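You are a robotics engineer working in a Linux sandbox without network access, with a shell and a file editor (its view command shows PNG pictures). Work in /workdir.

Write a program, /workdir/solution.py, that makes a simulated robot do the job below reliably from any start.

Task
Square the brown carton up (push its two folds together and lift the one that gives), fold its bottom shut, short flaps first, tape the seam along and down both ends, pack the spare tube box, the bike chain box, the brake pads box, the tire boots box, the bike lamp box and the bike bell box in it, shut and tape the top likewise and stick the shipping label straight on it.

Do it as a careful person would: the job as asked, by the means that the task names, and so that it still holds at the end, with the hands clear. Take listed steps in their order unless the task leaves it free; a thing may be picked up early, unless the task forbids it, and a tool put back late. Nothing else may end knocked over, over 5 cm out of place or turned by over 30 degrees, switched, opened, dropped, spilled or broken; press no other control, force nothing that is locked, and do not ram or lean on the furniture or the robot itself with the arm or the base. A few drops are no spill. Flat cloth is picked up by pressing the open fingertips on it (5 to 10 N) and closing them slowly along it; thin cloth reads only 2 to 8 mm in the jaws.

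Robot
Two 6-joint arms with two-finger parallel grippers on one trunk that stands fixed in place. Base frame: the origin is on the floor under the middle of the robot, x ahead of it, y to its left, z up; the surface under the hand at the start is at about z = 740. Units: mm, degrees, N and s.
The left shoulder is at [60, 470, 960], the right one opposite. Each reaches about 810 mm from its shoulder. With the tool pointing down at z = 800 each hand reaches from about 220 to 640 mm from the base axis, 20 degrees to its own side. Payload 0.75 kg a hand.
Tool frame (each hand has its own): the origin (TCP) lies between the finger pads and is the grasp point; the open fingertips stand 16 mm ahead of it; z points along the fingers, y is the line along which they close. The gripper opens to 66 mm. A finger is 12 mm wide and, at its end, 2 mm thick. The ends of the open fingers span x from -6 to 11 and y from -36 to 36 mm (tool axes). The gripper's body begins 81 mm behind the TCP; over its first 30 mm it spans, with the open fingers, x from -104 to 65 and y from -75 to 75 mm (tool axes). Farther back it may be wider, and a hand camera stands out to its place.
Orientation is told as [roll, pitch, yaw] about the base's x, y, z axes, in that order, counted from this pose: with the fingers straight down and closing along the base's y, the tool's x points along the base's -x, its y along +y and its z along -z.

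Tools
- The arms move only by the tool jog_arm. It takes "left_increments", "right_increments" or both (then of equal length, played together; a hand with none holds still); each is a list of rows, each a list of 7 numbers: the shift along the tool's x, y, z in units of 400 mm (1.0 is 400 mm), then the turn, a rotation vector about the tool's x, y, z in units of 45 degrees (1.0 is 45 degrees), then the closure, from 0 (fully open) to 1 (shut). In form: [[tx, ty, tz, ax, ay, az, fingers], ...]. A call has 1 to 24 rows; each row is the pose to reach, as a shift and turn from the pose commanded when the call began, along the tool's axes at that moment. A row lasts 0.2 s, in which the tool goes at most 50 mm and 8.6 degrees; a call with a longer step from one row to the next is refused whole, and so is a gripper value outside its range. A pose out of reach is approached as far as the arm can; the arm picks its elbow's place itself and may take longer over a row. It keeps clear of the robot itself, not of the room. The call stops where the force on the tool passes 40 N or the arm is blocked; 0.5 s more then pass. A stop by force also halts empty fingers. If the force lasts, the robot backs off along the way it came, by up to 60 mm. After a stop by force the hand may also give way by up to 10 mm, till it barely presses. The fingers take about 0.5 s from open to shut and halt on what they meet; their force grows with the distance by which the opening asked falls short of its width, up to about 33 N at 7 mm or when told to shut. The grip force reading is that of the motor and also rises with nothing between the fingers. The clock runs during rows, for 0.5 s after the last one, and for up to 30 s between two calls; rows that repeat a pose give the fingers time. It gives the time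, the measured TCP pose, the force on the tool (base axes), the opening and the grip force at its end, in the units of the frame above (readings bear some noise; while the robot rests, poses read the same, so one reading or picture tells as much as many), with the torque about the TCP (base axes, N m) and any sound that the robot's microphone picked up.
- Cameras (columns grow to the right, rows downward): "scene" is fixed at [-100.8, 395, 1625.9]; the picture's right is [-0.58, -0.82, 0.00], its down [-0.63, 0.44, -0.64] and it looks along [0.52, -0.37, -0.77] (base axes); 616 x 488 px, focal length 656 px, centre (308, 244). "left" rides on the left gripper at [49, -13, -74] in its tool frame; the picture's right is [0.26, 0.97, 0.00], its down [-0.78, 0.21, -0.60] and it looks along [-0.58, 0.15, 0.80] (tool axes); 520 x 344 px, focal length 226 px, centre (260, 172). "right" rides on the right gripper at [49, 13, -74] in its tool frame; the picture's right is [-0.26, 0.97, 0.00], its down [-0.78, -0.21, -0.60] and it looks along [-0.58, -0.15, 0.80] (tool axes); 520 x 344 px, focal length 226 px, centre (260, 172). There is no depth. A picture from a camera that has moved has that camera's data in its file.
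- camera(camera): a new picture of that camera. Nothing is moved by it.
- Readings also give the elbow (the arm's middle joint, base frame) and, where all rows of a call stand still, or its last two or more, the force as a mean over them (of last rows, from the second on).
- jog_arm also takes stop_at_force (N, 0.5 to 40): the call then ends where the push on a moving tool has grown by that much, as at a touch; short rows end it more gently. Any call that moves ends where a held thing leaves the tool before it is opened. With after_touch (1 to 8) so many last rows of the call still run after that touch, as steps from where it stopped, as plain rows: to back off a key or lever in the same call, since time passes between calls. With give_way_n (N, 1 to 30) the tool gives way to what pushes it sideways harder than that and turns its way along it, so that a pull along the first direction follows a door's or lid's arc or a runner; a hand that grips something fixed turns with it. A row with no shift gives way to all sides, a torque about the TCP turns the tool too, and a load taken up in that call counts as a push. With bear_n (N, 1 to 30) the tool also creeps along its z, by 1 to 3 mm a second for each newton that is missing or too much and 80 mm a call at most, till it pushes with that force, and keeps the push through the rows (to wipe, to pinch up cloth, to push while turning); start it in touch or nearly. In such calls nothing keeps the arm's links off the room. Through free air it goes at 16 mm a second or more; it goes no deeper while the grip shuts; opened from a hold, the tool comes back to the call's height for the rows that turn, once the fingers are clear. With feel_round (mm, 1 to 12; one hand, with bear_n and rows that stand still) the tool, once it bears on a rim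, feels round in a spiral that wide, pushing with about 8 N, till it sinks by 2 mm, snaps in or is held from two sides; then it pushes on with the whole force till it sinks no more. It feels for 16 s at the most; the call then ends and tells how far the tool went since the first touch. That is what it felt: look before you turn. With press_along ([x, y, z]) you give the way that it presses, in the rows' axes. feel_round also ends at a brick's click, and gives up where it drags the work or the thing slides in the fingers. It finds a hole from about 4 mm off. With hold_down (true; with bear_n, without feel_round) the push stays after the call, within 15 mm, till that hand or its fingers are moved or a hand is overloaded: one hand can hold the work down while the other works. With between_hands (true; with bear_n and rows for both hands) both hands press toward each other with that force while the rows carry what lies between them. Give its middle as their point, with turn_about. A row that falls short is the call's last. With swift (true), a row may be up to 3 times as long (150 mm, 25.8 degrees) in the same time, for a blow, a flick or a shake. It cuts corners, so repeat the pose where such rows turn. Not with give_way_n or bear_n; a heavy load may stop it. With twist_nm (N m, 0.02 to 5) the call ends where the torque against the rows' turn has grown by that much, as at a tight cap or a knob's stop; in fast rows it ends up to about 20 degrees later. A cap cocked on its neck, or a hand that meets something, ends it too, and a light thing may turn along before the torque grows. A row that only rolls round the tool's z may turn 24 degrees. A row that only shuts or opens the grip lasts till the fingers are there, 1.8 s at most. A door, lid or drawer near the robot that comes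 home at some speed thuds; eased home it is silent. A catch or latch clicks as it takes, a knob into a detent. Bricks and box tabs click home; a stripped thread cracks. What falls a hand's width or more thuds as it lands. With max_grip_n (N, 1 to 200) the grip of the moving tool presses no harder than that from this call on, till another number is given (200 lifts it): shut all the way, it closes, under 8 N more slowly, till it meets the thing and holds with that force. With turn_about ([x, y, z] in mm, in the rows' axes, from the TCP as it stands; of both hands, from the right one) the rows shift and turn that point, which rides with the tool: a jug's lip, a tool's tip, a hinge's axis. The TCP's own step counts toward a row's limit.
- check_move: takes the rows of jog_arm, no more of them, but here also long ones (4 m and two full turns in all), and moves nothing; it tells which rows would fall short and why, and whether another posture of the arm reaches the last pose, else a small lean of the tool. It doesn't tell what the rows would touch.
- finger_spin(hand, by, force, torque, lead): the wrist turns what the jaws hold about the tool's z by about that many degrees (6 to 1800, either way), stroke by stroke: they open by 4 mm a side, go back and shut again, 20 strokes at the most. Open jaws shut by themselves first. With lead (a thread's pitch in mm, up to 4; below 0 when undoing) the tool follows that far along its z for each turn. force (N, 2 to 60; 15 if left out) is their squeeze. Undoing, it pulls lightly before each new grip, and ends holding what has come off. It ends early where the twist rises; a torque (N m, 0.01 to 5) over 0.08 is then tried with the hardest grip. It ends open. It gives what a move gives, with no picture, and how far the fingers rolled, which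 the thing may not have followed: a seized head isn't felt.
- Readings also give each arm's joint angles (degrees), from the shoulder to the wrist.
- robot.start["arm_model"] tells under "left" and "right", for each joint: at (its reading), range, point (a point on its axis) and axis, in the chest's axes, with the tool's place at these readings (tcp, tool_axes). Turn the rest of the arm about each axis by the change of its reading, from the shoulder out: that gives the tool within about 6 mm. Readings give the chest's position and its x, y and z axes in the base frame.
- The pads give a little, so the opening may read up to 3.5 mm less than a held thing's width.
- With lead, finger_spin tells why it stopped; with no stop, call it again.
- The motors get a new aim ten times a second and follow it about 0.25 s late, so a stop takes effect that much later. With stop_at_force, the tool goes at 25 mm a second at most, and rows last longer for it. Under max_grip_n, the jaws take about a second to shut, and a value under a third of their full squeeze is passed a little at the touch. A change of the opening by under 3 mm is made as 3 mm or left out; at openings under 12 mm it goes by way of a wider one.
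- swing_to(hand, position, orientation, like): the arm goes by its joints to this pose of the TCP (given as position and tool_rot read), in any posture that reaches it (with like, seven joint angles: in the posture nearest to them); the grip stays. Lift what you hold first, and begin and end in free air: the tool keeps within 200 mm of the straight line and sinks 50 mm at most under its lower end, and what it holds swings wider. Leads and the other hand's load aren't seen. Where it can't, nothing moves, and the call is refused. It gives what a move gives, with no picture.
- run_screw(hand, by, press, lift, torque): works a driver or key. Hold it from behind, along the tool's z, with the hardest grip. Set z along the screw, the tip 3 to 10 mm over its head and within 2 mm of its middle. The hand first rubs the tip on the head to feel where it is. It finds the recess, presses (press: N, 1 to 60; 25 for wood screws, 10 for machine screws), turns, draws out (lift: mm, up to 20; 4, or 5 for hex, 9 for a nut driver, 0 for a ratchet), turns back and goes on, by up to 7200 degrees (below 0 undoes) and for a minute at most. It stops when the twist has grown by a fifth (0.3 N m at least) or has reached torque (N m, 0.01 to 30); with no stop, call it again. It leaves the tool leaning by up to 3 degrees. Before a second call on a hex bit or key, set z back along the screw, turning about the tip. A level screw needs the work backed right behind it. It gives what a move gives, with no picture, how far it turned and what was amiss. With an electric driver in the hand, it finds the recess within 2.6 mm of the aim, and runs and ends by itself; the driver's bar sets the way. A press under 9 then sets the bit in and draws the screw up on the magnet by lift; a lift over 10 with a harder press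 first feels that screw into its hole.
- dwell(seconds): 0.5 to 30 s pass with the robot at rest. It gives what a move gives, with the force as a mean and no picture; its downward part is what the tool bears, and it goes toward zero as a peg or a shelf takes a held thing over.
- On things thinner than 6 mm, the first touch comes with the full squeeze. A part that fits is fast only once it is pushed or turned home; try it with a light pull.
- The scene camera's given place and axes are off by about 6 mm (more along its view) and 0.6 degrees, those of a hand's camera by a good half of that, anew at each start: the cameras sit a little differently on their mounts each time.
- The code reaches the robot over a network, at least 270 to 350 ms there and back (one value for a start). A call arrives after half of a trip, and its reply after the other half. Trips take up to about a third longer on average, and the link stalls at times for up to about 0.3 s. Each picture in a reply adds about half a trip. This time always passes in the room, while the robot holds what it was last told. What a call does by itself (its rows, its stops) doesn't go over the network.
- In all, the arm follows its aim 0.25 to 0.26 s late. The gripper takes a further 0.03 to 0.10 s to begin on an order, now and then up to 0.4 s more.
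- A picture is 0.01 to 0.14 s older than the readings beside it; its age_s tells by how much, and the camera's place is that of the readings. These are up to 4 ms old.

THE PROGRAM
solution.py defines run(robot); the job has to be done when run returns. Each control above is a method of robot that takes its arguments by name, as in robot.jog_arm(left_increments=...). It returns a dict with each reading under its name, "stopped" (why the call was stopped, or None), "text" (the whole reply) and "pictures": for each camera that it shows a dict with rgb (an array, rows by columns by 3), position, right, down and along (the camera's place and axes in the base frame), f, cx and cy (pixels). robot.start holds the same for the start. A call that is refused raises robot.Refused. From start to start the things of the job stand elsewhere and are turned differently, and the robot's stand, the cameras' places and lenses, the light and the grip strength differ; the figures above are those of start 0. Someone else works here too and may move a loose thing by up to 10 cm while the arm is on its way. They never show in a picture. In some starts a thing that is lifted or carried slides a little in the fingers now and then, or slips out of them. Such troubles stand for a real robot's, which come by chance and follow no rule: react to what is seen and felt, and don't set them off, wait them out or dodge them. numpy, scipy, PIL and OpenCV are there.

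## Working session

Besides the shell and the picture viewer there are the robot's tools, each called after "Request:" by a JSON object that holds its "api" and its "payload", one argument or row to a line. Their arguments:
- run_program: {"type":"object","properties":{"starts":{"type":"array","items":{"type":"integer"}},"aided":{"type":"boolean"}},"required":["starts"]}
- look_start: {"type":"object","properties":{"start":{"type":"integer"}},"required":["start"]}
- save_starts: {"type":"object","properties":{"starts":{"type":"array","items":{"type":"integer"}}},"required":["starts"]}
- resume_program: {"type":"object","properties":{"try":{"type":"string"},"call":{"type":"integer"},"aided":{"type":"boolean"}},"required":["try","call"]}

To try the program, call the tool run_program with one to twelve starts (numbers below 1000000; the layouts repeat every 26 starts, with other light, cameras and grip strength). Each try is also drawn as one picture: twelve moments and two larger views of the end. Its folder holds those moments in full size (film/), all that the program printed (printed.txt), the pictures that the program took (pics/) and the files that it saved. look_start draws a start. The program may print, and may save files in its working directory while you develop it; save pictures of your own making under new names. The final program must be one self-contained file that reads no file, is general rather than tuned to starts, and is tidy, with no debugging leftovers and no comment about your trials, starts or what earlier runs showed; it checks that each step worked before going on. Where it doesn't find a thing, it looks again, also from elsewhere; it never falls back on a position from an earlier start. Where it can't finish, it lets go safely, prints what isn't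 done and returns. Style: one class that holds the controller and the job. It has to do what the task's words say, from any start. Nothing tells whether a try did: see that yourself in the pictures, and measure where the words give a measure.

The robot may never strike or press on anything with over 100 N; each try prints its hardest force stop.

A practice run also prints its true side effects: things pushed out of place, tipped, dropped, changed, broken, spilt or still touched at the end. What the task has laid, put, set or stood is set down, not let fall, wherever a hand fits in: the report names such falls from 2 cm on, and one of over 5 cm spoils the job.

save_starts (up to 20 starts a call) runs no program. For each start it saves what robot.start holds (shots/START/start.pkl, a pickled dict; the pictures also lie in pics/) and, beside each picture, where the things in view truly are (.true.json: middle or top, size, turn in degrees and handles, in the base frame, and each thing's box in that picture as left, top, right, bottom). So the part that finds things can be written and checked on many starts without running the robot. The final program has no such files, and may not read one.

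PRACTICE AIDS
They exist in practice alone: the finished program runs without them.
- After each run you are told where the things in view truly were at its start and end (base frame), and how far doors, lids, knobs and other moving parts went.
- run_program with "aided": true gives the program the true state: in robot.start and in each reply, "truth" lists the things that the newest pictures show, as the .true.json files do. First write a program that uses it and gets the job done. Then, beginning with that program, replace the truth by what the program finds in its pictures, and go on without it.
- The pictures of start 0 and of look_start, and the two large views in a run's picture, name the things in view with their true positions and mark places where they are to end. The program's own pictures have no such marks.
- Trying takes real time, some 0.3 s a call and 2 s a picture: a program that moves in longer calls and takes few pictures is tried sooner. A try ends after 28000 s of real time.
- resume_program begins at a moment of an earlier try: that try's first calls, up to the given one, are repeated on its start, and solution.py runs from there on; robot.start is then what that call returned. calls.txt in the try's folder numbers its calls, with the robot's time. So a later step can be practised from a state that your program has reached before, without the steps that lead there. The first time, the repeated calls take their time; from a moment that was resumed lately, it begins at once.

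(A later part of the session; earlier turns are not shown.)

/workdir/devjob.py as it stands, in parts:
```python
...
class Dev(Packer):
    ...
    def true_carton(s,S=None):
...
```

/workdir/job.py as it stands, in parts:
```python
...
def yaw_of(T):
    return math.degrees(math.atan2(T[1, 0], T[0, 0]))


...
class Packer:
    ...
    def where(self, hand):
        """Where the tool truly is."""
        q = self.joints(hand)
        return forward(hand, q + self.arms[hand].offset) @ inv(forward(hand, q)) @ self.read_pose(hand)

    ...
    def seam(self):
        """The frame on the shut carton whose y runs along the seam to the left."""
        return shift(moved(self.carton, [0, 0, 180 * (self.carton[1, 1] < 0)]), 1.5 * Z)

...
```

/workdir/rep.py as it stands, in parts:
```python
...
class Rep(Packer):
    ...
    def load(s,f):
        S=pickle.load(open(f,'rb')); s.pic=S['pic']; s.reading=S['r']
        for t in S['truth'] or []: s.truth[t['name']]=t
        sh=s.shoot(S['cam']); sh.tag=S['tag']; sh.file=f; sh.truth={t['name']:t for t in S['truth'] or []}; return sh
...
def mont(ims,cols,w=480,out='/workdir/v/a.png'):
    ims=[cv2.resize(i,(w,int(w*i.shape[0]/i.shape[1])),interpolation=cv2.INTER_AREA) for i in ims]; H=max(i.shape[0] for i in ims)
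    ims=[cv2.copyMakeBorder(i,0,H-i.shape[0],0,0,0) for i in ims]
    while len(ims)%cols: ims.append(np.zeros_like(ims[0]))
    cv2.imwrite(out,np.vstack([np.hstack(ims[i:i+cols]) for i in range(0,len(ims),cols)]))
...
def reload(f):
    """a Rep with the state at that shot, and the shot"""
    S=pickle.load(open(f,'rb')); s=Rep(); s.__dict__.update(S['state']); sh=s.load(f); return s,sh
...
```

```bash
cd /workdir && cat > tp.sh <<'E'
#!/bin/bash
# compact view of all tape passes of a run
for R in $(ls -dv runs/$1*); do echo "$(basename $R)"; grep -E '^#[0-9]+ roll|TROUBLE|== tape' $R/log.txt | sed -E 's/^#[0-9]+ roll roller\[(-?[0-9]+) (-?[0-9]+) (-?[0-9]+)\]g([0-9.]+) T([0-9.]+)/\2,\3 g\4/; s/ g2([0-9]\.[0-9])/g\1/; s/g1\.[789]//; s/,? rip/r/g; s/,? snap/S/g; s/^TROUBLE (.{30}).*/!\1\n/; s/^== (.*)/\n\1/' | tr '\n' ' ' | sed 's/  /\n/g'; echo; done
E
chmod +x tp.sh; ./tp.sh 073_start1; ./tp.sh 073_start2/; ./tp.sh 073_start8; ./tp.sh 073_start0;  ./tp.sh 072_start5
```

```text
073_start1
 tape1 -151,-24 -134,-25 -119,-25g3.3 !279 the right arm cannot follo
-151,-24 -131,-29 -120,-28g2.7r -116,0g2.9r -106,18 -110,15 -112,11r -35,11rrrr -21,11 18,10rr 61,7g2.1rr 99,4g2.2rr 109,4g2.3r 117,12 124,13 136,5 134,-12 122,-10g2.3r 120,-20g2.4r 120,-37g2.4r 118,-33g2.5 118,-32g2.5S 120,-33g2.5 122,-32g2.5 124,-32g2.5 125,-31g2.5 162,58g2.2
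tape2 -151,-24 !885 the tape gun does not sit
 -152,-25 -131,-28 -118,-29g2.7r -115,-2g3.0r -106,17r -111,14 -110,10 -36,9rrrr -22,10r 19,9r 62,6g2.1rr 98,3g2.2rr 109,3g2.3r 117,11 122,14 134,8 134,-6 121,-12g2.6r 120,-23g2.6 120,-33g2.6r 117,-31g2.8 117,-31g2.8S 119,-31g2.8 120,-31g2.8 122,-31g2.8 124,-31g2.8 160,53g2.4 
bell.pkl

boots.pkl

calls.txt

chain.pkl

film

film.png

label.pkl

lamp.pkl

log.txt

long1.pkl

long2.pkl

open.pkl

over.pkl

pads.pkl

pics

printed.txt

room.pkl

short1.pkl

short2.pkl

shot_0005_left.pkl

shot_0006_right.pkl

shot_0007_scene.pkl

shot_0010_left.pkl

shot_0012_left.pkl

shot_0018_left.pkl

shot_0022_left.pkl

shot_0028_left.pkl

shot_0031_left.pkl

shot_0034_left.pkl

shot_0036_left.pkl

shot_0038_left.pkl

shot_0043_right.pkl

shot_0045_right.pkl

shot_0051_right.pkl

shot_0055_right.pkl

shot_0061_right.pkl

shot_0064_right.pkl

shot_0067_right.pkl

shot_0069_right.pkl

shot_0071_right.pkl

shot_0074_left.pkl

shot_0075_right.pkl

shot_0076_scene.pkl

shot_0082_scene.pkl

shot_0094_left.pkl

shot_0095_right.pkl

shot_0096_scene.pkl

shot_0102_scene.pkl

shot_0109_left.pkl

shot_0110_right.pkl

shot_0111_scene.pkl

shot_0152_left.pkl

shot_0153_right.pkl

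shot_0154_scene.pkl

shot_0164_scene.pkl

shot_0181_left.pkl

shot_0182_right.pkl

shot_0183_scene.pkl

shot_0188_scene.pkl

shot_0213_left.pkl

shot_0214_right.pkl

shot_0215_scene.pkl

shot_0221_scene.pkl

shot_0234_left.pkl

shot_0235_right.pkl

shot_0236_scene.pkl

shot_0241_scene.pkl

shot_0246_left.pkl

shot_0247_right.pkl

shot_0248_scene.pkl

shot_0272_left.pkl

shot_0273_right.pkl

shot_0274_scene.pkl

shot_0277_right.pkl

shot_0278_scene.pkl

shot_0286_right.pkl

shot_0290_scene.pkl

shot_0296_right.pkl

shot_0302_right.pkl

shot_0349_left.pkl

shot_0350_right.pkl

shot_0351_scene.pkl

shot_0358_scene.pkl

shot_0366_left.pkl

shot_0367_right.pkl

shot_0368_scene.pkl

shot_0386_left.pkl

shot_0387_right.pkl

shot_0388_scene.pkl

shot_0398_scene.pkl

shot_0409_left.pkl

shot_0410_right.pkl

shot_0411_scene.pkl

shot_0440_left.pkl

shot_0441_right.pkl

shot_0442_scene.pkl

shot_0451_scene.pkl

shot_0461_left.pkl

shot_0462_right.pkl

shot_0463_scene.pkl

shot_0488_left.pkl

shot_0489_right.pkl

shot_0490_scene.pkl

shot_0501_scene.pkl

shot_0513_left.pkl

shot_0514_right.pkl

shot_0515_scene.pkl

shot_0543_left.pkl

shot_0544_right.pkl

shot_0545_scene.pkl

shot_0554_scene.pkl

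shot_0577_left.pkl

shot_0578_right.pkl

shot_0579_scene.pkl

shot_0582_left.pkl

shot_0589_scene.pkl

shot_0590_left.pkl

shot_0596_left.pkl

shot_0604_left.pkl

shot_0613_scene.pkl

shot_0614_left.pkl

shot_0620_left.pkl

shot_0624_left.pkl

shot_0631_scene.pkl

shot_0632_left.pkl

shot_0638_left.pkl

shot_0645_left.pkl

shot_0656_scene.pkl

shot_0657_left.pkl

shot_0663_left.pkl

shot_0668_left.pkl

shot_0675_scene.pkl

shot_0676_left.pkl

shot_0682_left.pkl

shot_0688_left.pkl

shot_0696_scene.pkl

shot_0697_left.pkl

shot_0703_left.pkl

shot_0707_left.pkl

shot_0708_right.pkl

shot_0709_scene.pkl

shot_0714_scene.pkl

shot_0738_left.pkl

shot_0739_right.pkl

shot_0740_scene.pkl

shot_0750_scene.pkl

shot_0766_left.pkl

shot_0767_right.pkl

shot_0768_scene.pkl

shot_0775_scene.pkl

shot_0782_left.pkl

shot_0783_right.pkl

shot_0784_scene.pkl

shot_0816_left.pkl

shot_0817_right.pkl

shot_0818_scene.pkl

shot_0829_scene.pkl

shot_0842_left.pkl

shot_0843_right.pkl

shot_0844_scene.pkl

shot_0874_left.pkl

shot_0875_right.pkl

shot_0876_scene.pkl

shot_0879_right.pkl

shot_0880_scene.pkl

shot_0888_right.pkl

shot_0892_scene.pkl

shot_0893_left.pkl

shot_0894_scene.pkl

shot_0900_right.pkl

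shot_0906_right.pkl

shot_0954_left.pkl

shot_0955_right.pkl

shot_0956_scene.pkl

shot_0958_right.pkl

shot_0968_left.pkl

shot_0969_right.pkl

shot_0971_left.pkl

shot_0972_right.pkl

shot_0974_left.pkl

shot_0975_right.pkl

shot_0987_left.pkl

shot_0988_right.pkl

shot_0990_left.pkl

shot_0991_right.pkl

solution.py

square.pkl

survey.pkl

tape1.pkl

tape2.pkl

tip.pkl

tube.pkl

073_start8
 tape1 -151,-24 -129,-28 -119,-25g2.9r -115,0g3.2r -112,18g2.3 -113,15g2.1r -121,9 -92,4g4.6 -24,11g5.3r 21,5g4.6rrr 68,0g4.8rr 106,-5g4.6rr 116,-6g4.6r 117,12 124,14 135,7 136,-6 121,-9g3.7r 120,-23g3.6r 120,-35g3.6 118,-32g3.6S 119,-32g3.6 120,-32g3.6 122,-32g3.6 123,-32g3.6 124,-32g3.6 160,58g2.6 !328 too little tape has run of
-151,-23 -130,-30 -118,-30g3.1r -116,0g2.9r -110,19g2.2 -113,14g2.1 !393 the tape gun does not sit
 -152,-25 -130,-28 -119,-28g3.2r -115,-1g3.2r -113,18g2.3 -114,17g2.1 -121,8r -83,4g5.3 -23,10g4.9r 22,5g4.1rr 67,1g4.1rrr 106,-4g4.1rr 114,-5g4.1 117,11 125,12 136,6 135,-5 120,-10g3.4r 119,-23g3.2 119,-35g3.2r 117,-32g3.4 118,-31g3.4S 119,-31g3.4 120,-31g3.4 122,-31g3.4 123,-30g3.4 162,58g2.6 
073_start0
 tape1 -150,-24 !269 the tape gun does not sit
 -152,-26 !332 the tape gun does not sit
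 -152,-25 -132,-30 -120,-29g2.9 -151,-24 -131,-30 -117,-30g3.3 -154,-25 
072_start5
 tape1 -152,-23 -132,-28 -116,-28g3.2r -115,0g3.2rr -105,18 -110,15 -114,12r -36,12g2.1rrrr -24,12g2.1 19,10g2.3rr 62,6g2.5rr 101,3g2.8rr 110,3g2.8 117,12r 124,14 135,6 136,-7 123,-11g3.2r 123,-22g3.2 123,-39g3.2 121,-37g3.2 121,-36g3.2S 122,-36g3.2 123,-35g3.2 124,-35g3.2 127,-34g3.2 160,59g2.8 grep: runs/073_start2/bell.pkl/log.txt: Not a directory
grep: runs/073_start2/boots.pkl/log.txt: Not a directory
grep: runs/073_start2/calls.txt/log.txt: Not a directory
grep: runs/073_start2/chain.pkl/log.txt: Not a directory
grep: runs/073_start2/film/log.txt: No such file or directory
grep: runs/073_start2/film.png/log.txt: Not a directory
grep: runs/073_start2/label.pkl/log.txt: Not a directory
grep: runs/073_start2/lamp.pkl/log.txt: Not a directory
grep: runs/073_start2/log.txt/log.txt: Not a directory
grep: runs/073_start2/long1.pkl/log.txt: Not a directory
grep: runs/073_start2/long2.pkl/log.txt: Not a directory
grep: runs/073_start2/open.pkl/log.txt: Not a directory
grep: runs/073_start2/over.pkl/log.txt: Not a directory
grep: runs/073_start2/pads.pkl/log.txt: Not a directory
grep: runs/073_start2/pics/log.txt: No such file or directory
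grep: runs/073_start2/printed.txt/log.txt: Not a directory
grep: runs/073_start2/room.pkl/log.txt: Not a directory
grep: runs/073_start2/short1.pkl/log.txt: Not a directory
grep: runs/073_start2/short2.pkl/log.txt: Not a directory
grep: runs/073_start2/shot_0005_left.pkl/log.txt: Not a directory
grep: runs/073_start2/shot_0006_right.pkl/log.txt: Not a directory
grep: runs/073_start2/shot_0007_scene.pkl/log.txt: Not a directory
grep: runs/073_start2/shot_0010_left.pkl/log.txt: Not a directory
grep: runs/073_start2/shot_0012_left.pkl/log.txt: Not a directory
grep: runs/073_start2/shot_0018_left.pkl/log.txt: Not a directory
grep: runs/073_start2/shot_0022_left.pkl/log.txt: Not a directory
grep: runs/073_start2/shot_0028_left.pkl/log.txt: Not a directory
grep: runs/073_start2/shot_0031_left.pkl/log.txt: Not a directory
grep: runs/073_start2/shot_0034_left.pkl/log.txt: Not a directory
grep: runs/073_start2/shot_0036_left.pkl/log.txt: Not a directory
grep: runs/073_start2/shot_0038_left.pkl/log.txt: Not a directory
grep: runs/073_start2/shot_0043_right.pkl/log.txt: Not a directory
grep: runs/073_start2/shot_0045_right.pkl/log.txt: Not a directory
grep: runs/073_start2/shot_0051_right.pkl/log.txt: Not a directory
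grep: runs/073_start2/shot_0055_right.pkl/log.txt: Not a directory
grep: runs/073_start2/shot_0061_right.pkl/log.txt: Not a directory
grep: runs/073_start2/shot_0064_right.pkl/log.txt: Not a directory
grep: runs/073_start2/shot_0067_right.pkl/log.txt: Not a directory
grep: runs/073_start2/shot_0069_right.pkl/log.txt: Not a directory
grep: runs/073_start2/shot_0071_right.pkl/log.txt: Not a directory
grep: runs/073_start2/shot_0074_left.pkl/log.txt: Not a directory
grep: runs/073_start2/shot_0075_right.pkl/log.txt: Not a directory
grep: runs/073_start2/shot_0076_scene.pkl/log.txt: Not a directory
grep: runs/073_start2/shot_0082_scene.pkl/log.txt: Not a directory
grep: runs/073_start2/shot_0094_left.pkl/log.txt: Not a directory
grep: runs/073_start2/shot_0095_right.pkl/log.txt: Not a directory
grep: runs/073_start2/shot_0096_scene.pkl/log.txt: Not a directory
grep: runs/073_start2/shot_0102_scene.pkl/log.txt: Not a directory
grep: runs/073_start2/shot_0109_left.pkl/log.txt: Not a directory
grep: runs/073_start2/shot_0110_right.pkl/log.txt: Not a directory
grep: runs/073_start2/shot_0111_scene.pkl/log.txt: Not a directory
grep: runs/073_start2/shot_0152_left.pkl/log.txt: Not a directory
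grep: runs/073_start2/shot_0153_right.pkl/log.txt: Not a directory
grep: runs/073_start2/shot_0154_scene.pkl/log.txt: Not a directory
grep: runs/073_start2/shot_0164_scene.pkl/log.txt: Not a directory
grep: runs/073_start2/shot_0181_left.pkl/log.txt: Not a directory
grep: runs/073_start2/shot_0182_right.pkl/log.txt: Not a directory
grep: runs/073_start2/shot_0183_scene.pkl/log.txt: Not a directory
grep: runs/073_start2/shot_0188_scene.pkl/log.txt: Not a directory
grep: runs/073_start2/shot_0213_left.pkl/log.txt: Not a directory
grep: runs/073_start2/shot_0214_right.pkl/log.txt: Not a directory
grep: runs/073_start2/shot_0215_scene.pkl/log.txt: Not a directory
grep: runs/073_start2/shot_0221_scene.pkl/log.txt: Not a directory
grep: runs/073_start2/shot_0234_left.pkl/log.txt: Not a directory
grep: runs/073_start2/shot_0235_right.pkl/log.txt: Not a directory
grep: runs/073_start2/shot_0236_scene.pkl/log.txt: Not a directory
grep: runs/073_start2/shot_0241_scene.pkl/log.txt: Not a directory
grep: runs/073_start2/shot_0246_left.pkl/log.txt: Not a directory
grep: runs/073_start2/shot_0247_right.pkl/log.txt: Not a directory
grep: runs/073_start2/shot_0248_scene.pkl/log.txt: Not a directory
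grep: runs/073_start2/shot_0272_left.pkl/log.txt: Not a directory
grep: runs/073_start2/shot_0273_right.pkl/log.txt: Not a directory
grep: runs/073_start2/shot_0274_scene.pkl/log.txt: Not a directory
grep: runs/073_start2/shot_0277_right.pkl/log.txt: Not a directory
grep: runs/073_start2/shot_0278_scene.pkl/log.txt: Not a directory
grep: runs/073_start2/shot_0286_right.pkl/log.txt: Not a directory
grep: runs/073_start2/shot_0290_scene.pkl/log.txt: Not a directory
grep: runs/073_start2/shot_0296_right.pkl/log.txt: Not a directory
grep: runs/073_start2/shot_0302_right.pkl/log.txt: Not a directory
grep: runs/073_start2/shot_0349_left.pkl/log.txt: Not a directory
grep: runs/073_start2/shot_0350_right.pkl/log.txt: Not a directory
grep: runs/073_start2/shot_0351_scene.pkl/log.txt: Not a directory
grep: runs/073_start2/shot_0358_scene.pkl/log.txt: Not a directory
grep: runs/073_start2/shot_0366_left.pkl/log.txt: Not a directory
grep: runs/073_start2/shot_0367_right.pkl/log.txt: Not a directory
grep: runs/073_start2/shot_0368_scene.pkl/log.txt: Not a directory
grep: runs/073_start2/shot_0386_left.pkl/log.txt: Not a directory
grep: runs/073_start2/shot_0387_right.pkl/log.txt: Not a directory
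grep: runs/073_start2/shot_0388_scene.pkl/log.txt: Not a directory
grep: runs/073_start2/shot_0398_scene.pkl/log.txt: Not a directory
grep: runs/073_start2/shot_0409_left.pkl/log.txt: Not a directory
grep: runs/073_start2/shot_0410_right.pkl/log.txt: Not a directory
grep: runs/073_start2/shot_0411_scene.pkl/log.txt: Not a directory
grep: runs/073_start2/shot_0440_left.pkl/log.txt: Not a directory
grep: runs/073_start2/shot_0441_right.pkl/log.txt: Not a directory
grep: runs/073_start2/shot_0442_scene.pkl/log.txt: Not a directory
grep: runs/073_start2/shot_0451_scene.pkl/log.txt: Not a directory
grep: runs/073_start2/shot_0461_left.pkl/log.txt: Not a directory
grep: runs/073_start2/shot_0462_right.pkl/log.txt: Not a directory
grep: runs/073_start2/shot_0463_scene.pkl/log.txt: Not a directory
grep: runs/073_start2/shot_0488_left.pkl/log.txt: Not a directory
grep: runs/073_start2/shot_0489_right.pkl/log.txt: Not a directory
grep: runs/073_start2/shot_0490_scene.pkl/log.txt: Not a directory
grep: runs/073_start2/shot_0501_scene.pkl/log.txt: Not a directory
grep: runs/073_start2/shot_0513_left.pkl/log.txt: Not a directory
grep: runs/073_start2/shot_0514_right.pkl/log.txt: Not a directory
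grep: runs/073_start2/shot_0515_scene.pkl/log.txt: Not a directory
grep: runs/073_start2/shot_0543_left.pkl/log.txt: Not a directory
grep: runs/073_start2/shot_0544_right.pkl/log.txt: Not a directory
grep: runs/073_start2/shot_0545_scene.pkl/log.txt: Not a directory
grep: runs/073_start2/shot_0554_scene.pkl/log.txt: Not a directory
grep: runs/073_start2/shot_0577_left.pkl/log.txt: Not a directory
grep: runs/073_start2/shot_0578_right.pkl/log.txt: Not a directory
grep: runs/073_start2/shot_0579_scene.pkl/log.txt: Not a directory
grep: runs/073_start2/shot_0582_left.pkl/log.txt: Not a directory
grep: runs/073_start2/shot_0589_scene.pkl/log.txt: Not a directory
grep: runs/073_start2/shot_0590_left.pkl/log.txt: Not a directory
grep: runs/073_start2/shot_0596_left.pkl/log.txt: Not a directory
grep: runs/073_start2/shot_0604_left.pkl/log.txt: Not a directory
grep: runs/073_start2/shot_0613_scene.pkl/log.txt: Not a directory
grep: runs/073_start2/shot_0614_left.pkl/log.txt: Not a directory
grep: runs/073_start2/shot_0620_left.pkl/log.txt: Not a directory
grep: runs/073_start2/shot_0624_left.pkl/log.txt: Not a directory
grep: runs/073_start2/shot_0631_scene.pkl/log.txt: Not a directory
grep: runs/073_start2/shot_0632_left.pkl/log.txt: Not a directory
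grep: runs/073_start2/shot_0638_left.pkl/log.txt: Not a directory
grep: runs/073_start2/shot_0645_left.pkl/log.txt: Not a directory
grep: runs/073_start2/shot_0656_scene.pkl/log.txt: Not a directory
grep: runs/073_start2/shot_0657_left.pkl/log.txt: Not a directory
grep: runs/073_start2/shot_0663_left.pkl/log.txt: Not a directory
grep: runs/073_start2/shot_0668_left.pkl/log.txt: Not a directory
grep: runs/073_start2/shot_0675_scene.pkl/log.txt: Not a directory
grep: runs/073_start2/shot_0676_left.pkl/log.txt: Not a directory
grep: runs/073_start2/shot_0682_left.pkl/log.txt: Not a directory
grep: runs/073_start2/shot_0688_left.pkl/log.txt: Not a directory
grep: runs/073_start2/shot_0696_scene.pkl/log.txt: Not a directory
grep: runs/073_start2/shot_0697_left.pkl/log.txt: Not a directory
grep: runs/073_start2/shot_0703_left.pkl/log.txt: Not a directory
grep: runs/073_start2/shot_0707_left.pkl/log.txt: Not a directory
grep: runs/073_start2/shot_0708_right.pkl/log.txt: Not a directory
grep: runs/073_start2/shot_0709_scene.pkl/log.txt: Not a directory
grep: runs/073_start2/shot_0714_scene.pkl/log.txt: Not a directory
grep: runs/073_start2/shot_0738_left.pkl/log.txt: Not a directory
grep: runs/073_start2/shot_0739_right.pkl/log.txt: Not a directory
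grep: runs/073_start2/shot_0740_scene.pkl/log.txt: Not a directory
grep: runs/073_start2/shot_0750_scene.pkl/log.txt: Not a directory
grep: runs/073_start2/shot_0766_left.pkl/log.txt: Not a directory
grep: runs/073_start2/shot_0767_right.pkl/log.txt: Not a directory
grep: runs/073_start2/shot_0768_scene.pkl/log.txt: Not a directory
grep: runs/073_start2/shot_0775_scene.pkl/log.txt: Not a directory
grep: runs/073_start2/shot_0782_left.pkl/log.txt: Not a directory
grep: runs/073_start2/shot_0783_right.pkl/log.txt: Not a directory
grep: runs/073_start2/shot_0784_scene.pkl/log.txt: Not a directory
grep: runs/073_start2/shot_0816_left.pkl/log.txt: Not a directory
grep: runs/073_start2/shot_0817_right.pkl/log.txt: Not a directory
grep: runs/073_start2/shot_0818_scene.pkl/log.txt: Not a directory
grep: runs/073_start2/shot_0829_scene.pkl/log.txt: Not a directory
grep: runs/073_start2/shot_0842_left.pkl/log.txt: Not a directory
grep: runs/073_start2/shot_0843_right.pkl/log.txt: Not a directory
grep: runs/073_start2/shot_0844_scene.pkl/log.txt: Not a directory
grep: runs/073_start2/shot_0874_left.pkl/log.txt: Not a directory
grep: runs/073_start2/shot_0875_right.pkl/log.txt: Not a directory
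grep: runs/073_start2/shot_0876_scene.pkl/log.txt: Not a directory
grep: runs/073_start2/shot_0879_right.pkl/log.txt: Not a directory
grep: runs/073_start2/shot_0880_scene.pkl/log.txt: Not a directory
grep: runs/073_start2/shot_0888_right.pkl/log.txt: Not a directory
grep: runs/073_start2/shot_0892_scene.pkl/log.txt: Not a directory
grep: runs/073_start2/shot_0893_left.pkl/log.txt: Not a directory
grep: runs/073_start2/shot_0894_scene.pkl/log.txt: Not a directory
grep: runs/073_start2/shot_0900_right.pkl/log.txt: Not a directory
grep: runs/073_start2/shot_0906_right.pkl/log.txt: Not a directory
grep: runs/073_start2/shot_0954_left.pkl/log.txt: Not a directory
grep: runs/073_start2/shot_0955_right.pkl/log.txt: Not a directory
grep: runs/073_start2/shot_0956_scene.pkl/log.txt: Not a directory
grep: runs/073_start2/shot_0958_right.pkl/log.txt: Not a directory
grep: runs/073_start2/shot_0968_left.pkl/log.txt: Not a directory
grep: runs/073_start2/shot_0969_right.pkl/log.txt: Not a directory
grep: runs/073_start2/shot_0971_left.pkl/log.txt: Not a directory
grep: runs/073_start2/shot_0972_right.pkl/log.txt: Not a directory
grep: runs/073_start2/shot_0974_left.pkl/log.txt: Not a directory
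grep: runs/073_start2/shot_0975_right.pkl/log.txt: Not a directory
grep: runs/073_start2/shot_0987_left.pkl/log.txt: Not a directory
grep: runs/073_start2/shot_0988_right.pkl/log.txt: Not a directory
grep: runs/073_start2/shot_0990_left.pkl/log.txt: Not a directory
grep: runs/073_start2/shot_0991_right.pkl/log.txt: Not a directory
grep: runs/073_start2/solution.py/log.txt: Not a directory
grep: runs/073_start2/square.pkl/log.txt: Not a directory
grep: runs/073_start2/survey.pkl/log.txt: Not a directory
grep: runs/073_start2/tape1.pkl/log.txt: Not a directory
grep: runs/073_start2/tape2.pkl/log.txt: Not a directory
grep: runs/073_start2/tip.pkl/log.txt: Not a directory
grep: runs/073_start2/tube.pkl/log.txt: Not a directory
```

```bash
cd /workdir && sed -i 's#runs/\$1\*#runs/$1#' tp.sh && sed -n '/== short1/,/== tape1/p' runs/073_start7/log.txt | cut -c1-150 | grep -v 'bend\|set_grip\|fit locate' | grep -v '^#.*carry' | sed -n '/SAVED short1/,$p' | head -50
```

```text
SAVED short1 call 267 t 763 real 651
== long1
   fit carton_stays<approach stays 0.48 [-1.6  7.1 51. ]
   fit see_carton<find carton 0.62 [ 0.   2.7  0.3 -2.4  0.   0.   2.8 -3.2]
  carton [455.5   2.9 921. ] from expected [-0.2 -0. ] 0.0
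  true kbf=0 kw=92 fbf=0 ftf=-1 lbf=100 ltf=0 lw=87 rbf=100 rtf=0 rw=87 off [ 2.  -1.6 -1.9 -1.2] 1.3 | seen skew -2.4 [100.  100.    1.2  -4.8]
  plans carry<slide_for {'left': ((-45, 1), 19), 'right': ((-75, -1), 19)}
   fit see_carton<find carton 0.66 [-0.  -0.5 -0.  -0.2  0.   0.   0.8  1.5]
  carton [ 458.7 -102.9  921. ] from expected [0.3 2.1] -1.7
  true kbf=0 kw=92 fbf=0 ftf=0 lbf=100 ltf=0 lw=88 rbf=100 rtf=1 rw=88 off [-0.8 -0.6  0.1  0.8] 0.9 | seen skew -0.2 [100.  100.   -1.   -0.3]
  at 458,-102,48 = 18
   fit carton_stays<approach stays 0.55 [-0.2  1.8 69. ]
  plans fold {'left': ((32, 1), 19), 'right': ((32, 1), 20)}
#318 fold l[526 -27 959]e[-1 -1 -2]F[19 -10 -3] r[391 -180 960]e[1 0 -1]F[-6 -3 2]
#319 fold l[520 -35 958]e[2 1 -4]F[18 -6 -2] r[401 -170 961]e[1 -1 -2]F[-9 -7 1]
#320 fold l[521 -36 958]e[10 8 -3]F[21 -6 -1] r[406 -163 960]e[0 -1 -2]F[-10 -7 3]
#321 fold l[522 -36 955]e[18 15 -3]F[14 -2 -1] r[413 -155 955]e[0 -1 -3]F[-11 -7 3]
#322 fold l[524 -36 948]e[26 23 -3]F[5 7 -2] r[419 -149 949]e[-1 -3 -2]F[-12 -8 4]
#323 fold l[517 -44 949]e[19 16 -2]F[14 -3 -1] r[421 -147 951]e[1 -1 0]F[-10 -7 5]
#324 fold l[509 -53 967]e[26 22 -5]F[6 6 -2] r[434 -133 967]e[-1 -3 -5]F[-11 -7 2]
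#325 fold l[478 -81 960]e[3 3 1]F[1 0 3] r[443 -121 959]e[1 0 0]F[-7 -5 3]
#326 fold l[468 -89 935]e[-7 -4 -7]F[3 -2 4] r[444 -120 942]e[1 1 1]F[3 2 7]
#327 fold l[477 -80 918]e[0 1 -8]F[2 -2 4] r[445 -123 934]e[5 1 8]F[7 2 17]
#329 fold l[482 -75 967]e[0 1 -5]F[2 -2 -4] r[433 -130 971]e[-1 0 -1]F[9 6 -2]
#330 fold l[484 -19 1013]e[1 1 -1]F[14 -12 0] r[432 -187 1012]e[-2 -1 -2]F[6 1 -5]
   fit see_carton<find carton 0.59 [  0.5  -1.1  -0.2  -1.    0.    0.  -43.3   3. ]
  carton [ 407.3 -161.   921. ] from expected [-51.4 -58.1] 19.3
  true kbf=6 ktf=0 kw=92 fbf=53 ftf=1 lbf=100 lw=87 rbf=100 rw=87 off [-1.  -2.2 -1.5  0.9] 1.1 | seen skew -1.0 [100.  100.    8.7  55. ]
SAVED long1 call 341 t 982 real 829
== tape1
```

```bash
cd /workdir && cat > sh.py <<'E'
# sh.py run n1 n2 ... : montage of those shots (nearest at or after n, optional camera letter)
from rep import *
ims=[]; run=sys.argv[1]; W=int(os.environ.get('W',400))
for a in sys.argv[2:]:
    if 'start' in a: run=a; continue
    cam={'l':'left','r':'right','s':'scene'}.get(a[-1],''); n=int(a.rstrip('lrs'))
    f=[f for f in sorted(glob.glob(f'/workdir/runs/{run}/shot_*{cam}.pkl')) if int(f.split('shot_')[1][:4])>=n][0]
    im=pickle.load(open(f,'rb'))['pic']['rgb'][:,:,::-1].copy()
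    if f.endswith('scene.pkl') and os.environ.get('CROP','1')=='1': im=im[60:400,60:570].copy()
    cv2.putText(im,f.split('shot_')[1][:6],(5,22),0,.7,(255,255,0),2); ims.append(im)
mont(ims,int(os.environ.get('C',3)),W)
E
python3 sh.py 073_start7 300s 325s 339s 339l 339r 073_start21 200s
```

```text
(no output)
```

View /workdir/v/a.png

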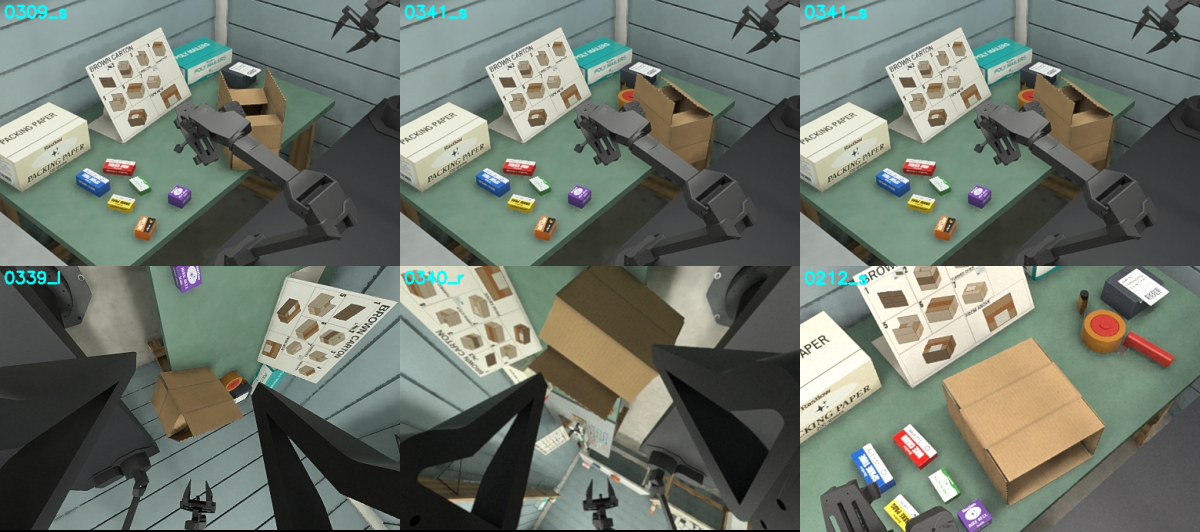

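```bash
cd /workdir && cat > lag.py <<'E'
import re,sys,glob,numpy as np
for R in sorted(glob.glob('runs/'+sys.argv[1])):
    line=''
    for l in open(R+'/log.txt'):
        if l.startswith('=='): name=l.split()[1]
        if re.match(r'#\d+ '+sys.argv[2]+' ',l):
            e=[np.array(x.split(),float) for x in re.findall(r'e\[([^]]*)\]',l)]; line+=' '+'/'.join('%d'%np.linalg.norm(v[:2]) for v in e)
        if line and l.startswith('  carton'): line+=' |'+l.split('expected')[1].strip()
        if line and l.startswith('  true') and '|' in line: print(R[9:],name,line,*re.findall(r'[kf]%sf=(\d+)'%('b' if '1' in name else 't') if 'long' in name else r'[lr]%sf=(\d+)'%('b' if '1' in name else 't'),l)); line=''
E
python3 lag.py '073_*' fold | head -30; python3 lag.py '072_*' fold | head
```

```text
start0 short1  0/1 2/1 0/1 2/3 1/3 0/3 5/5 6/6 1/1 2/3 3/2 2/1 1/6 4/7 6/8 1/0 1/1 |[5.3 2.8] 0.1 99 99
start0 long1  2/0 2/1 12/1 21/1 30/3 20/1 29/3 27/2 12/0 4/1 1/0 0/2 |[-5.1 -1.8] 0.5 52 53
start1 short1  1/0 2/2 2/1 3/2 4/1 2/1 7/3 8/3 0/2 4/2 4/2 3/1 3/2 4/4 7/7 1/1 1/1 |[4.9 3. ] 1.8 100 97
start1 long1  1/0 2/1 11/1 19/2 21/1 10/0 30/3 30/2 16/1 6/2 1/0 0/2 |[1.1 2.3] 1.0 50 53
start1 short2  1/1 2/1 2/1 4/1 4/0 4/1 9/3 8/3 3/0 4/1 5/1 1/1 2/1 1/1 1/1 0/0 |[0.2 0.6] -0.2 88 90
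start1 long2  1/0 1/1 1/2 2/7 1/5 3/3 2/2 3/3 2/12 2/12 2/5 1/1 2/2 0/0 |[-0.5  1.5] -0.9 53 53
start2 short1  1/1 1/2 2/0 4/2 2/2 0/1 7/5 7/5 1/2 2/4 4/5 1/1 3/7 5/8 7/6 1/1 1/1 |[7.3 4. ] -0.5 106 106
start2 long1  1/1 2/2 11/2 20/1 24/2 12/1 30/4 31/3 18/1 9/1 0/0 1/1 |[-3.8 -3.6] 0.9 49 53
start2 short2  1/0 3/1 2/1 3/1 4/1 6/1 8/2 9/3 1/2 6/2 5/2 1/1 3/1 1/1 1/1 1/1 |[0.7 0.4] 0.5 88 90
start2 long2  0/1 1/1 1/2 1/10 1/6 1/3 0/1 2/5 2/12 2/11 2/4 2/1 2/0 1/1 |[-0.4 -0.3] -0.2 52 53
start21 short1  1/1 10/8 8/7 5/7 4/7 7/5 2/4 0/3 3/2 6/1 4/1 4/5 7/8 7/5 1/1 2/1 |[-1.9 -0. ] -0.5 0
start21 long1  1/1 17/1 22/2 20/2 18/1 12/1 12/0 14/0 8/1 8/1 1/1 1/0 1/1 |[-0.2  0.1] -0.1 0 0
start7 short1  1/1 3/1 0/1 1/3 1/3 4/2 4/5 4/6 1/1 3/1 3/3 2/2 1/2 1/3 2/5 2/1 1/1 |[2.  1.9] 1.2 100 100
start7 long1  1/1 2/1 12/1 23/1 34/3 24/1 34/3 4/1 8/1 1/5 1/1 1/2 |[-51.4 -58.1] 19.3 6 53
start8 short1  0/1 1/2 1/1 2/1 2/2 2/2 5/5 5/6 1/1 3/4 4/4 2/2 2/6 5/7 8/6 1/1 1/1 |[7.3 2.2] -0.5 104 104
start8 long1  2/0 2/0 12/2 16/1 15/1 4/1 27/3 25/2 13/1 4/1 0/1 0/1 |[3.3 3.3] 0.7 53 53
start21 short1  1/1 1/1 1/1 1/2 2/2 2/1 5/4 5/5 1/2 4/4 4/3 1/1 1/6 3/6 6/8 1/2 0/1 |[4.6 1.1] 1.9 100 98
start21 long1  1/0 1/1 10/2 18/2 20/2 9/2 27/3 28/2 13/2 5/1 1/1 1/1 |[-1.7 -1.2] 1.1 52 53
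start5 short1  1/0 1/1 1/1 1/3 2/3 2/3 5/5 5/5 1/1 3/4 4/4 2/1 1/5 2/7 8/10 1/1 2/1 |[5.8 3. ] 0.6 100 98
start5 long1  2/1 3/2 12/2 18/1 20/1 8/2 27/3 26/1 13/1 4/2 1/2 1/1 |[2.2 5.7] 0.5 53 53
start8 short1  1/1 1/2 1/1 2/2 1/2 1/1 6/5 7/7 1/1 3/5 4/5 1/2 2/5 6/6 8/6 1/0 0/1 |[8.1 3. ] -1.2 105 105
start8 long1  1/0 2/1 12/1 17/1 18/0 5/1 26/3 26/2 14/1 4/1 0/1 0/2 |[2.7 4.7] 1.2 53 53
```

```bash
cd /workdir && grep -h -A3 'fit square_up span' runs/073_start*/log.txt | grep span | cut -c1-120; grep -h -B1 'SAVED square' runs/07[23]_start*/log.txt | grep -o 'kw=.* lw=..\|skew.\{6\}' | tr '\n' ' ' | sed 's/ [a-z]*f=-\?[0-9]//g'; echo; sed -n '/== label/,$p' runs/073_start2/log.txt | cut -c1-130 | grep -v 'bend\|set_grip\|see ' | head -22; W=400 C=4 python3 sh.py 073_start2 958r 968l 968r 971l 971r 974l 974r 987l 987r 990l 990r 954l
```

```text
   fit square_up span -3.83 [-3.6 -1.4 -0.8 -3.   0.9 -1.4 -1.1  0.6  0.2 -1.2 10.4]
   fit square_up span -2.08 [-1.4 -2.1 -1.9 -4.1  0.8 -2.  -5.9 12.3 31.1 14.7 27.9]
   fit square_up span -4.36 [-4.  -1.1 -0.7 -3.9  1.7 -0.8 -0.8  0.6  0.6 -0.4 10.7]
   fit square_up span -2.71 [-2.5  0.2 -2.6 -3.1  1.1 -1.4 -2.6 -1.2 -1.2 -1.7 11.5]
   fit square_up span -2.10 [-2.5 -2.5 -2.5 -6.  -3.5 -3.5 -4.6 -1.6 -2.1 -2.4 12.6]
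   fit square_up span -3.00 [-3.5  2.2  0.3 -4.4 -0.5 -2.  -1.  -1.2 -1.4 -2.9 11.6]
kw=89 lw=91 skew 1.7 [ kw=96 lw=84 skew -6.1  kw=88 lw=91 skew 1.8 [ kw=90 lw=89 skew 0.1 [ kw=98 lw=81 skew -7.1  kw=89 lw=90 skew 1.0 [ kw=95 lw=84 skew -4.6  kw=93 lw=86 skew -2.8  kw=88 lw=91 skew 2.0 [ 
== label
  at 400,-119,47 = 13
   fit locate<see_label 0 0.83 [ 0.7 -0.  -0. ]
  true shipping label off [-1.9 -1.7] 0.1 z 815.0 tilt 0
#961 take_label r[437 -483 813]e[-1 -1 -1]F[-5 -2 4]g25.1
#962 take_label r[439 -482 828]e[1 0 1]F[3 1 -6]g10.1
#963 take_label r[441 -485 832]e[2 -2 5]F[3 -1 -2]
#964 take_label r[423 -471 914]e[0 -1 1]F[1 -1 -6]
#965 take_label r[422 -469 956]e[-1 1 1]F[1 0 -6]
#970 stick_label r[392 -159 910]e[-1 -2 -1]F[-4 -1 1]
#973 stick_label r[410 -173 858]e[-1 1 4]F[-11 -4 7]
#976 stick_label l[304 375 1090]e[0 0 1]F[3 0 0]
#983 stick_label l[346 -116 862]e[0 -1 1]F[0 -2 4]
#984 stick_label l[345 -115 849]e[-2 -1 2]F[1 -1 4]
#985 stick_label l[345 -114 845]e[-1 0 -2]F[0 0 11]
#986 stick_label r[410 -173 855]e[0 0 1]F[-10 -4 3]g9.9
#989 stick_label r[462 -222 886]e[0 -1 2]F[-12 -3 3]g10.1
#995 stick_label l[344 -112 856]e[-2 2 -5]F[1 -2 -5]
#996 stick_label l[362 -128 861]e[-1 1 0]F[-4 12 1]
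#997 stick_label l[363 -130 849]e[0 -1 2]F[0 -2 4]
#998 stick_label l[362 -130 845]e[0 -1 -2]F[0 -2 12]
#999 stick_label l[361 -128 856]e[-1 1 -5]F[0 -1 -6]
```

View /workdir/v/a.png

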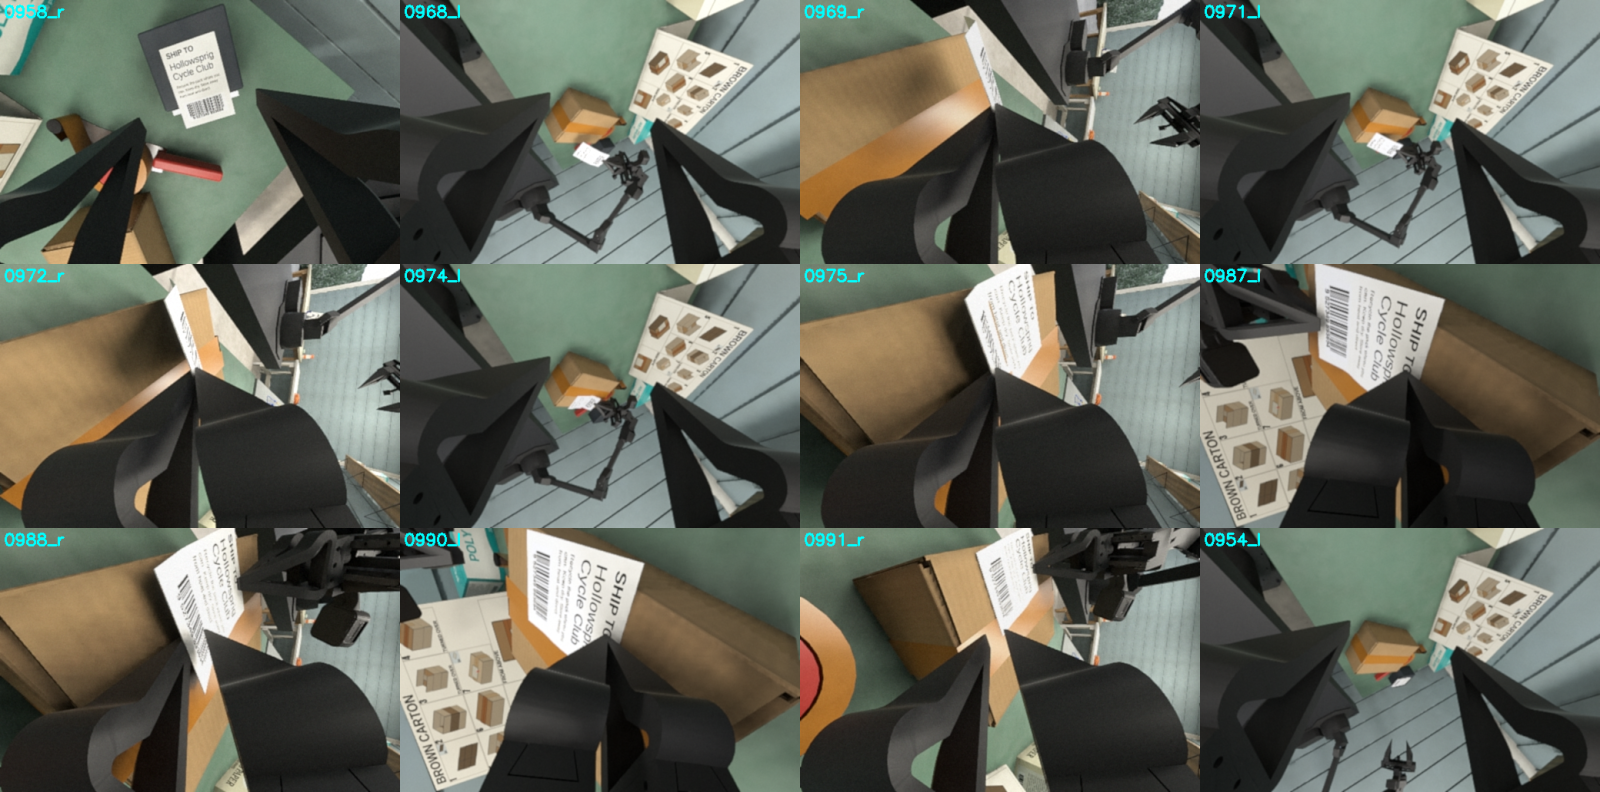

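```bash
cd /workdir && cat > t22.py <<'E'
from rep import *
for run in ('073_start2/','073_start1'):
  for f in [f for f in sorted(glob.glob(f'/workdir/runs/{run.strip("/")}/shot_*.pkl')) if int(f.split('shot_')[1][:4])>957]:
    s,sh=reload(f); t=sh.truth.get('shipping label')
    if t and sh.tag in('over','touch','laid','open','away'): H=s.where('right'); print(f[-20:],sh.tag,{k:v for k,v in t.items() if k in('centre','yaw','tilt','size')},'seam %.1f'%yaw_of(s.seam()),'frame %.1f'%yaw_of(s.frame),(s.seam()[:3,:3].T@H[:3,:3]).round(2)[0].tolist(), s.true_carton() and s.true_carton()[1])
E
python3 t22.py | grep left | cut -c1-230 | head -12
```

```text
Traceback (most recent call last):
  File "/workdir/t22.py", line 5, in <module>
    if t and sh.tag in('over','touch','laid','open','away'): H=s.where('right'); print(f[-20:],sh.tag,{k:v for k,v in t.items() if k in('centre','yaw','tilt','size')},'seam %.1f'%yaw_of(s.seam()),'frame %.1f'%yaw_of(s.frame),(s.seam()[:3,:3].T@H[:3,:3]).round(2)[0].tolist(), s.true_carton() and s.true_carton()[1])
                                                                                                                                                                                                                                                                                    ^^^^^^^^^^^^^
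AttributeError: 'Rep' object has no attribute 'true_carton'. Did you mean: 'see_carton'?
```

```bash
cd /workdir && sed -i 's/s.true_carton() and s.true_carton()\[1\]/(Dev.true_carton(s) or [0,0])[1]/' t22.py && python3 t22.py 2>&1 | grep left | cut -c1-230 | head -12
```

```text
2/shot_0968_left.pkl over {'centre': [365.0, -145.0, 926.0], 'size': [76.0, 114.0, 0.0], 'yaw': 50.0, 'tilt': 42} seam 47.4 frame 0.2 [-1.0, -0.0, 0.0] [ 1.3 11.8 -4.4 -1.4]
2/shot_0971_left.pkl touch {'centre': [363.0, -144.0, 879.0], 'size': [76.0, 114.0, 0.0], 'yaw': 50.0, 'tilt': 39} seam 47.4 frame 0.2 [-1.0, 0.0, 0.01] [ 1.3 11.8 -4.4 -1.4]
2/shot_0974_left.pkl laid {'centre': [374.0, -151.0, 854.0], 'size': [76.0, 114.0, 0.0], 'yaw': 50.0, 'tilt': 0} seam 47.4 frame 0.2 [-1.0, -0.01, 0.0] [ 1.3 11.9 -4.3 -1.4]
2/shot_0987_left.pkl open {'centre': [376.0, -152.0, 850.0], 'size': [76.0, 114.0, 0.0], 'yaw': 50.0, 'tilt': 0} seam 47.4 frame 0.2 [-1.0, -0.01, 0.0] [ 2.2 12.  -4.2 -1.4]
2/shot_0990_left.pkl away {'centre': [376.0, -152.0, 846.0], 'size': [76.0, 114.0, 0.0], 'yaw': 50.0, 'tilt': 0} seam 47.4 frame 0.2 [-1.0, -0.0, -0.0] [ 2.2 12.  -4.2 -1.4]
1/shot_1001_left.pkl over {'centre': [368.0, -125.0, 924.0], 'size': [76.0, 114.0, 0.0], 'yaw': 42.0, 'tilt': 43} seam 43.5 frame 0.9 [1.0, -0.0, -0.0] [ 0.8 -0.   1.  -1.4]
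1/shot_1004_left.pkl touch {'centre': [367.0, -124.0, 880.0], 'size': [76.0, 114.0, 0.0], 'yaw': 41.0, 'tilt': 41} seam 43.5 frame 0.9 [1.0, 0.0, -0.0] [ 1.   0.8  1.3 -1.3]
1/shot_1007_left.pkl laid {'centre': [376.0, -133.0, 854.0], 'size': [76.0, 114.0, 0.0], 'yaw': 41.0, 'tilt': 1} seam 43.5 frame 0.9 [1.0, 0.0, -0.0] [ 1.1  0.5  1.4 -1.3]
1/shot_1020_left.pkl open {'centre': [377.0, -134.0, 850.0], 'size': [76.0, 114.0, 0.0], 'yaw': 41.0, 'tilt': 0} seam 43.5 frame 0.9 [1.0, 0.01, 0.0] [ 0.8 -0.   1.  -1.4]
1/shot_1023_left.pkl away {'centre': [378.0, -135.0, 845.0], 'size': [76.0, 114.0, 0.0], 'yaw': 41.0, 'tilt': 0} seam 43.5 frame 0.9 [1.0, -0.0, 0.0] [ 0.6  0.2  0.8 -1.4]
```

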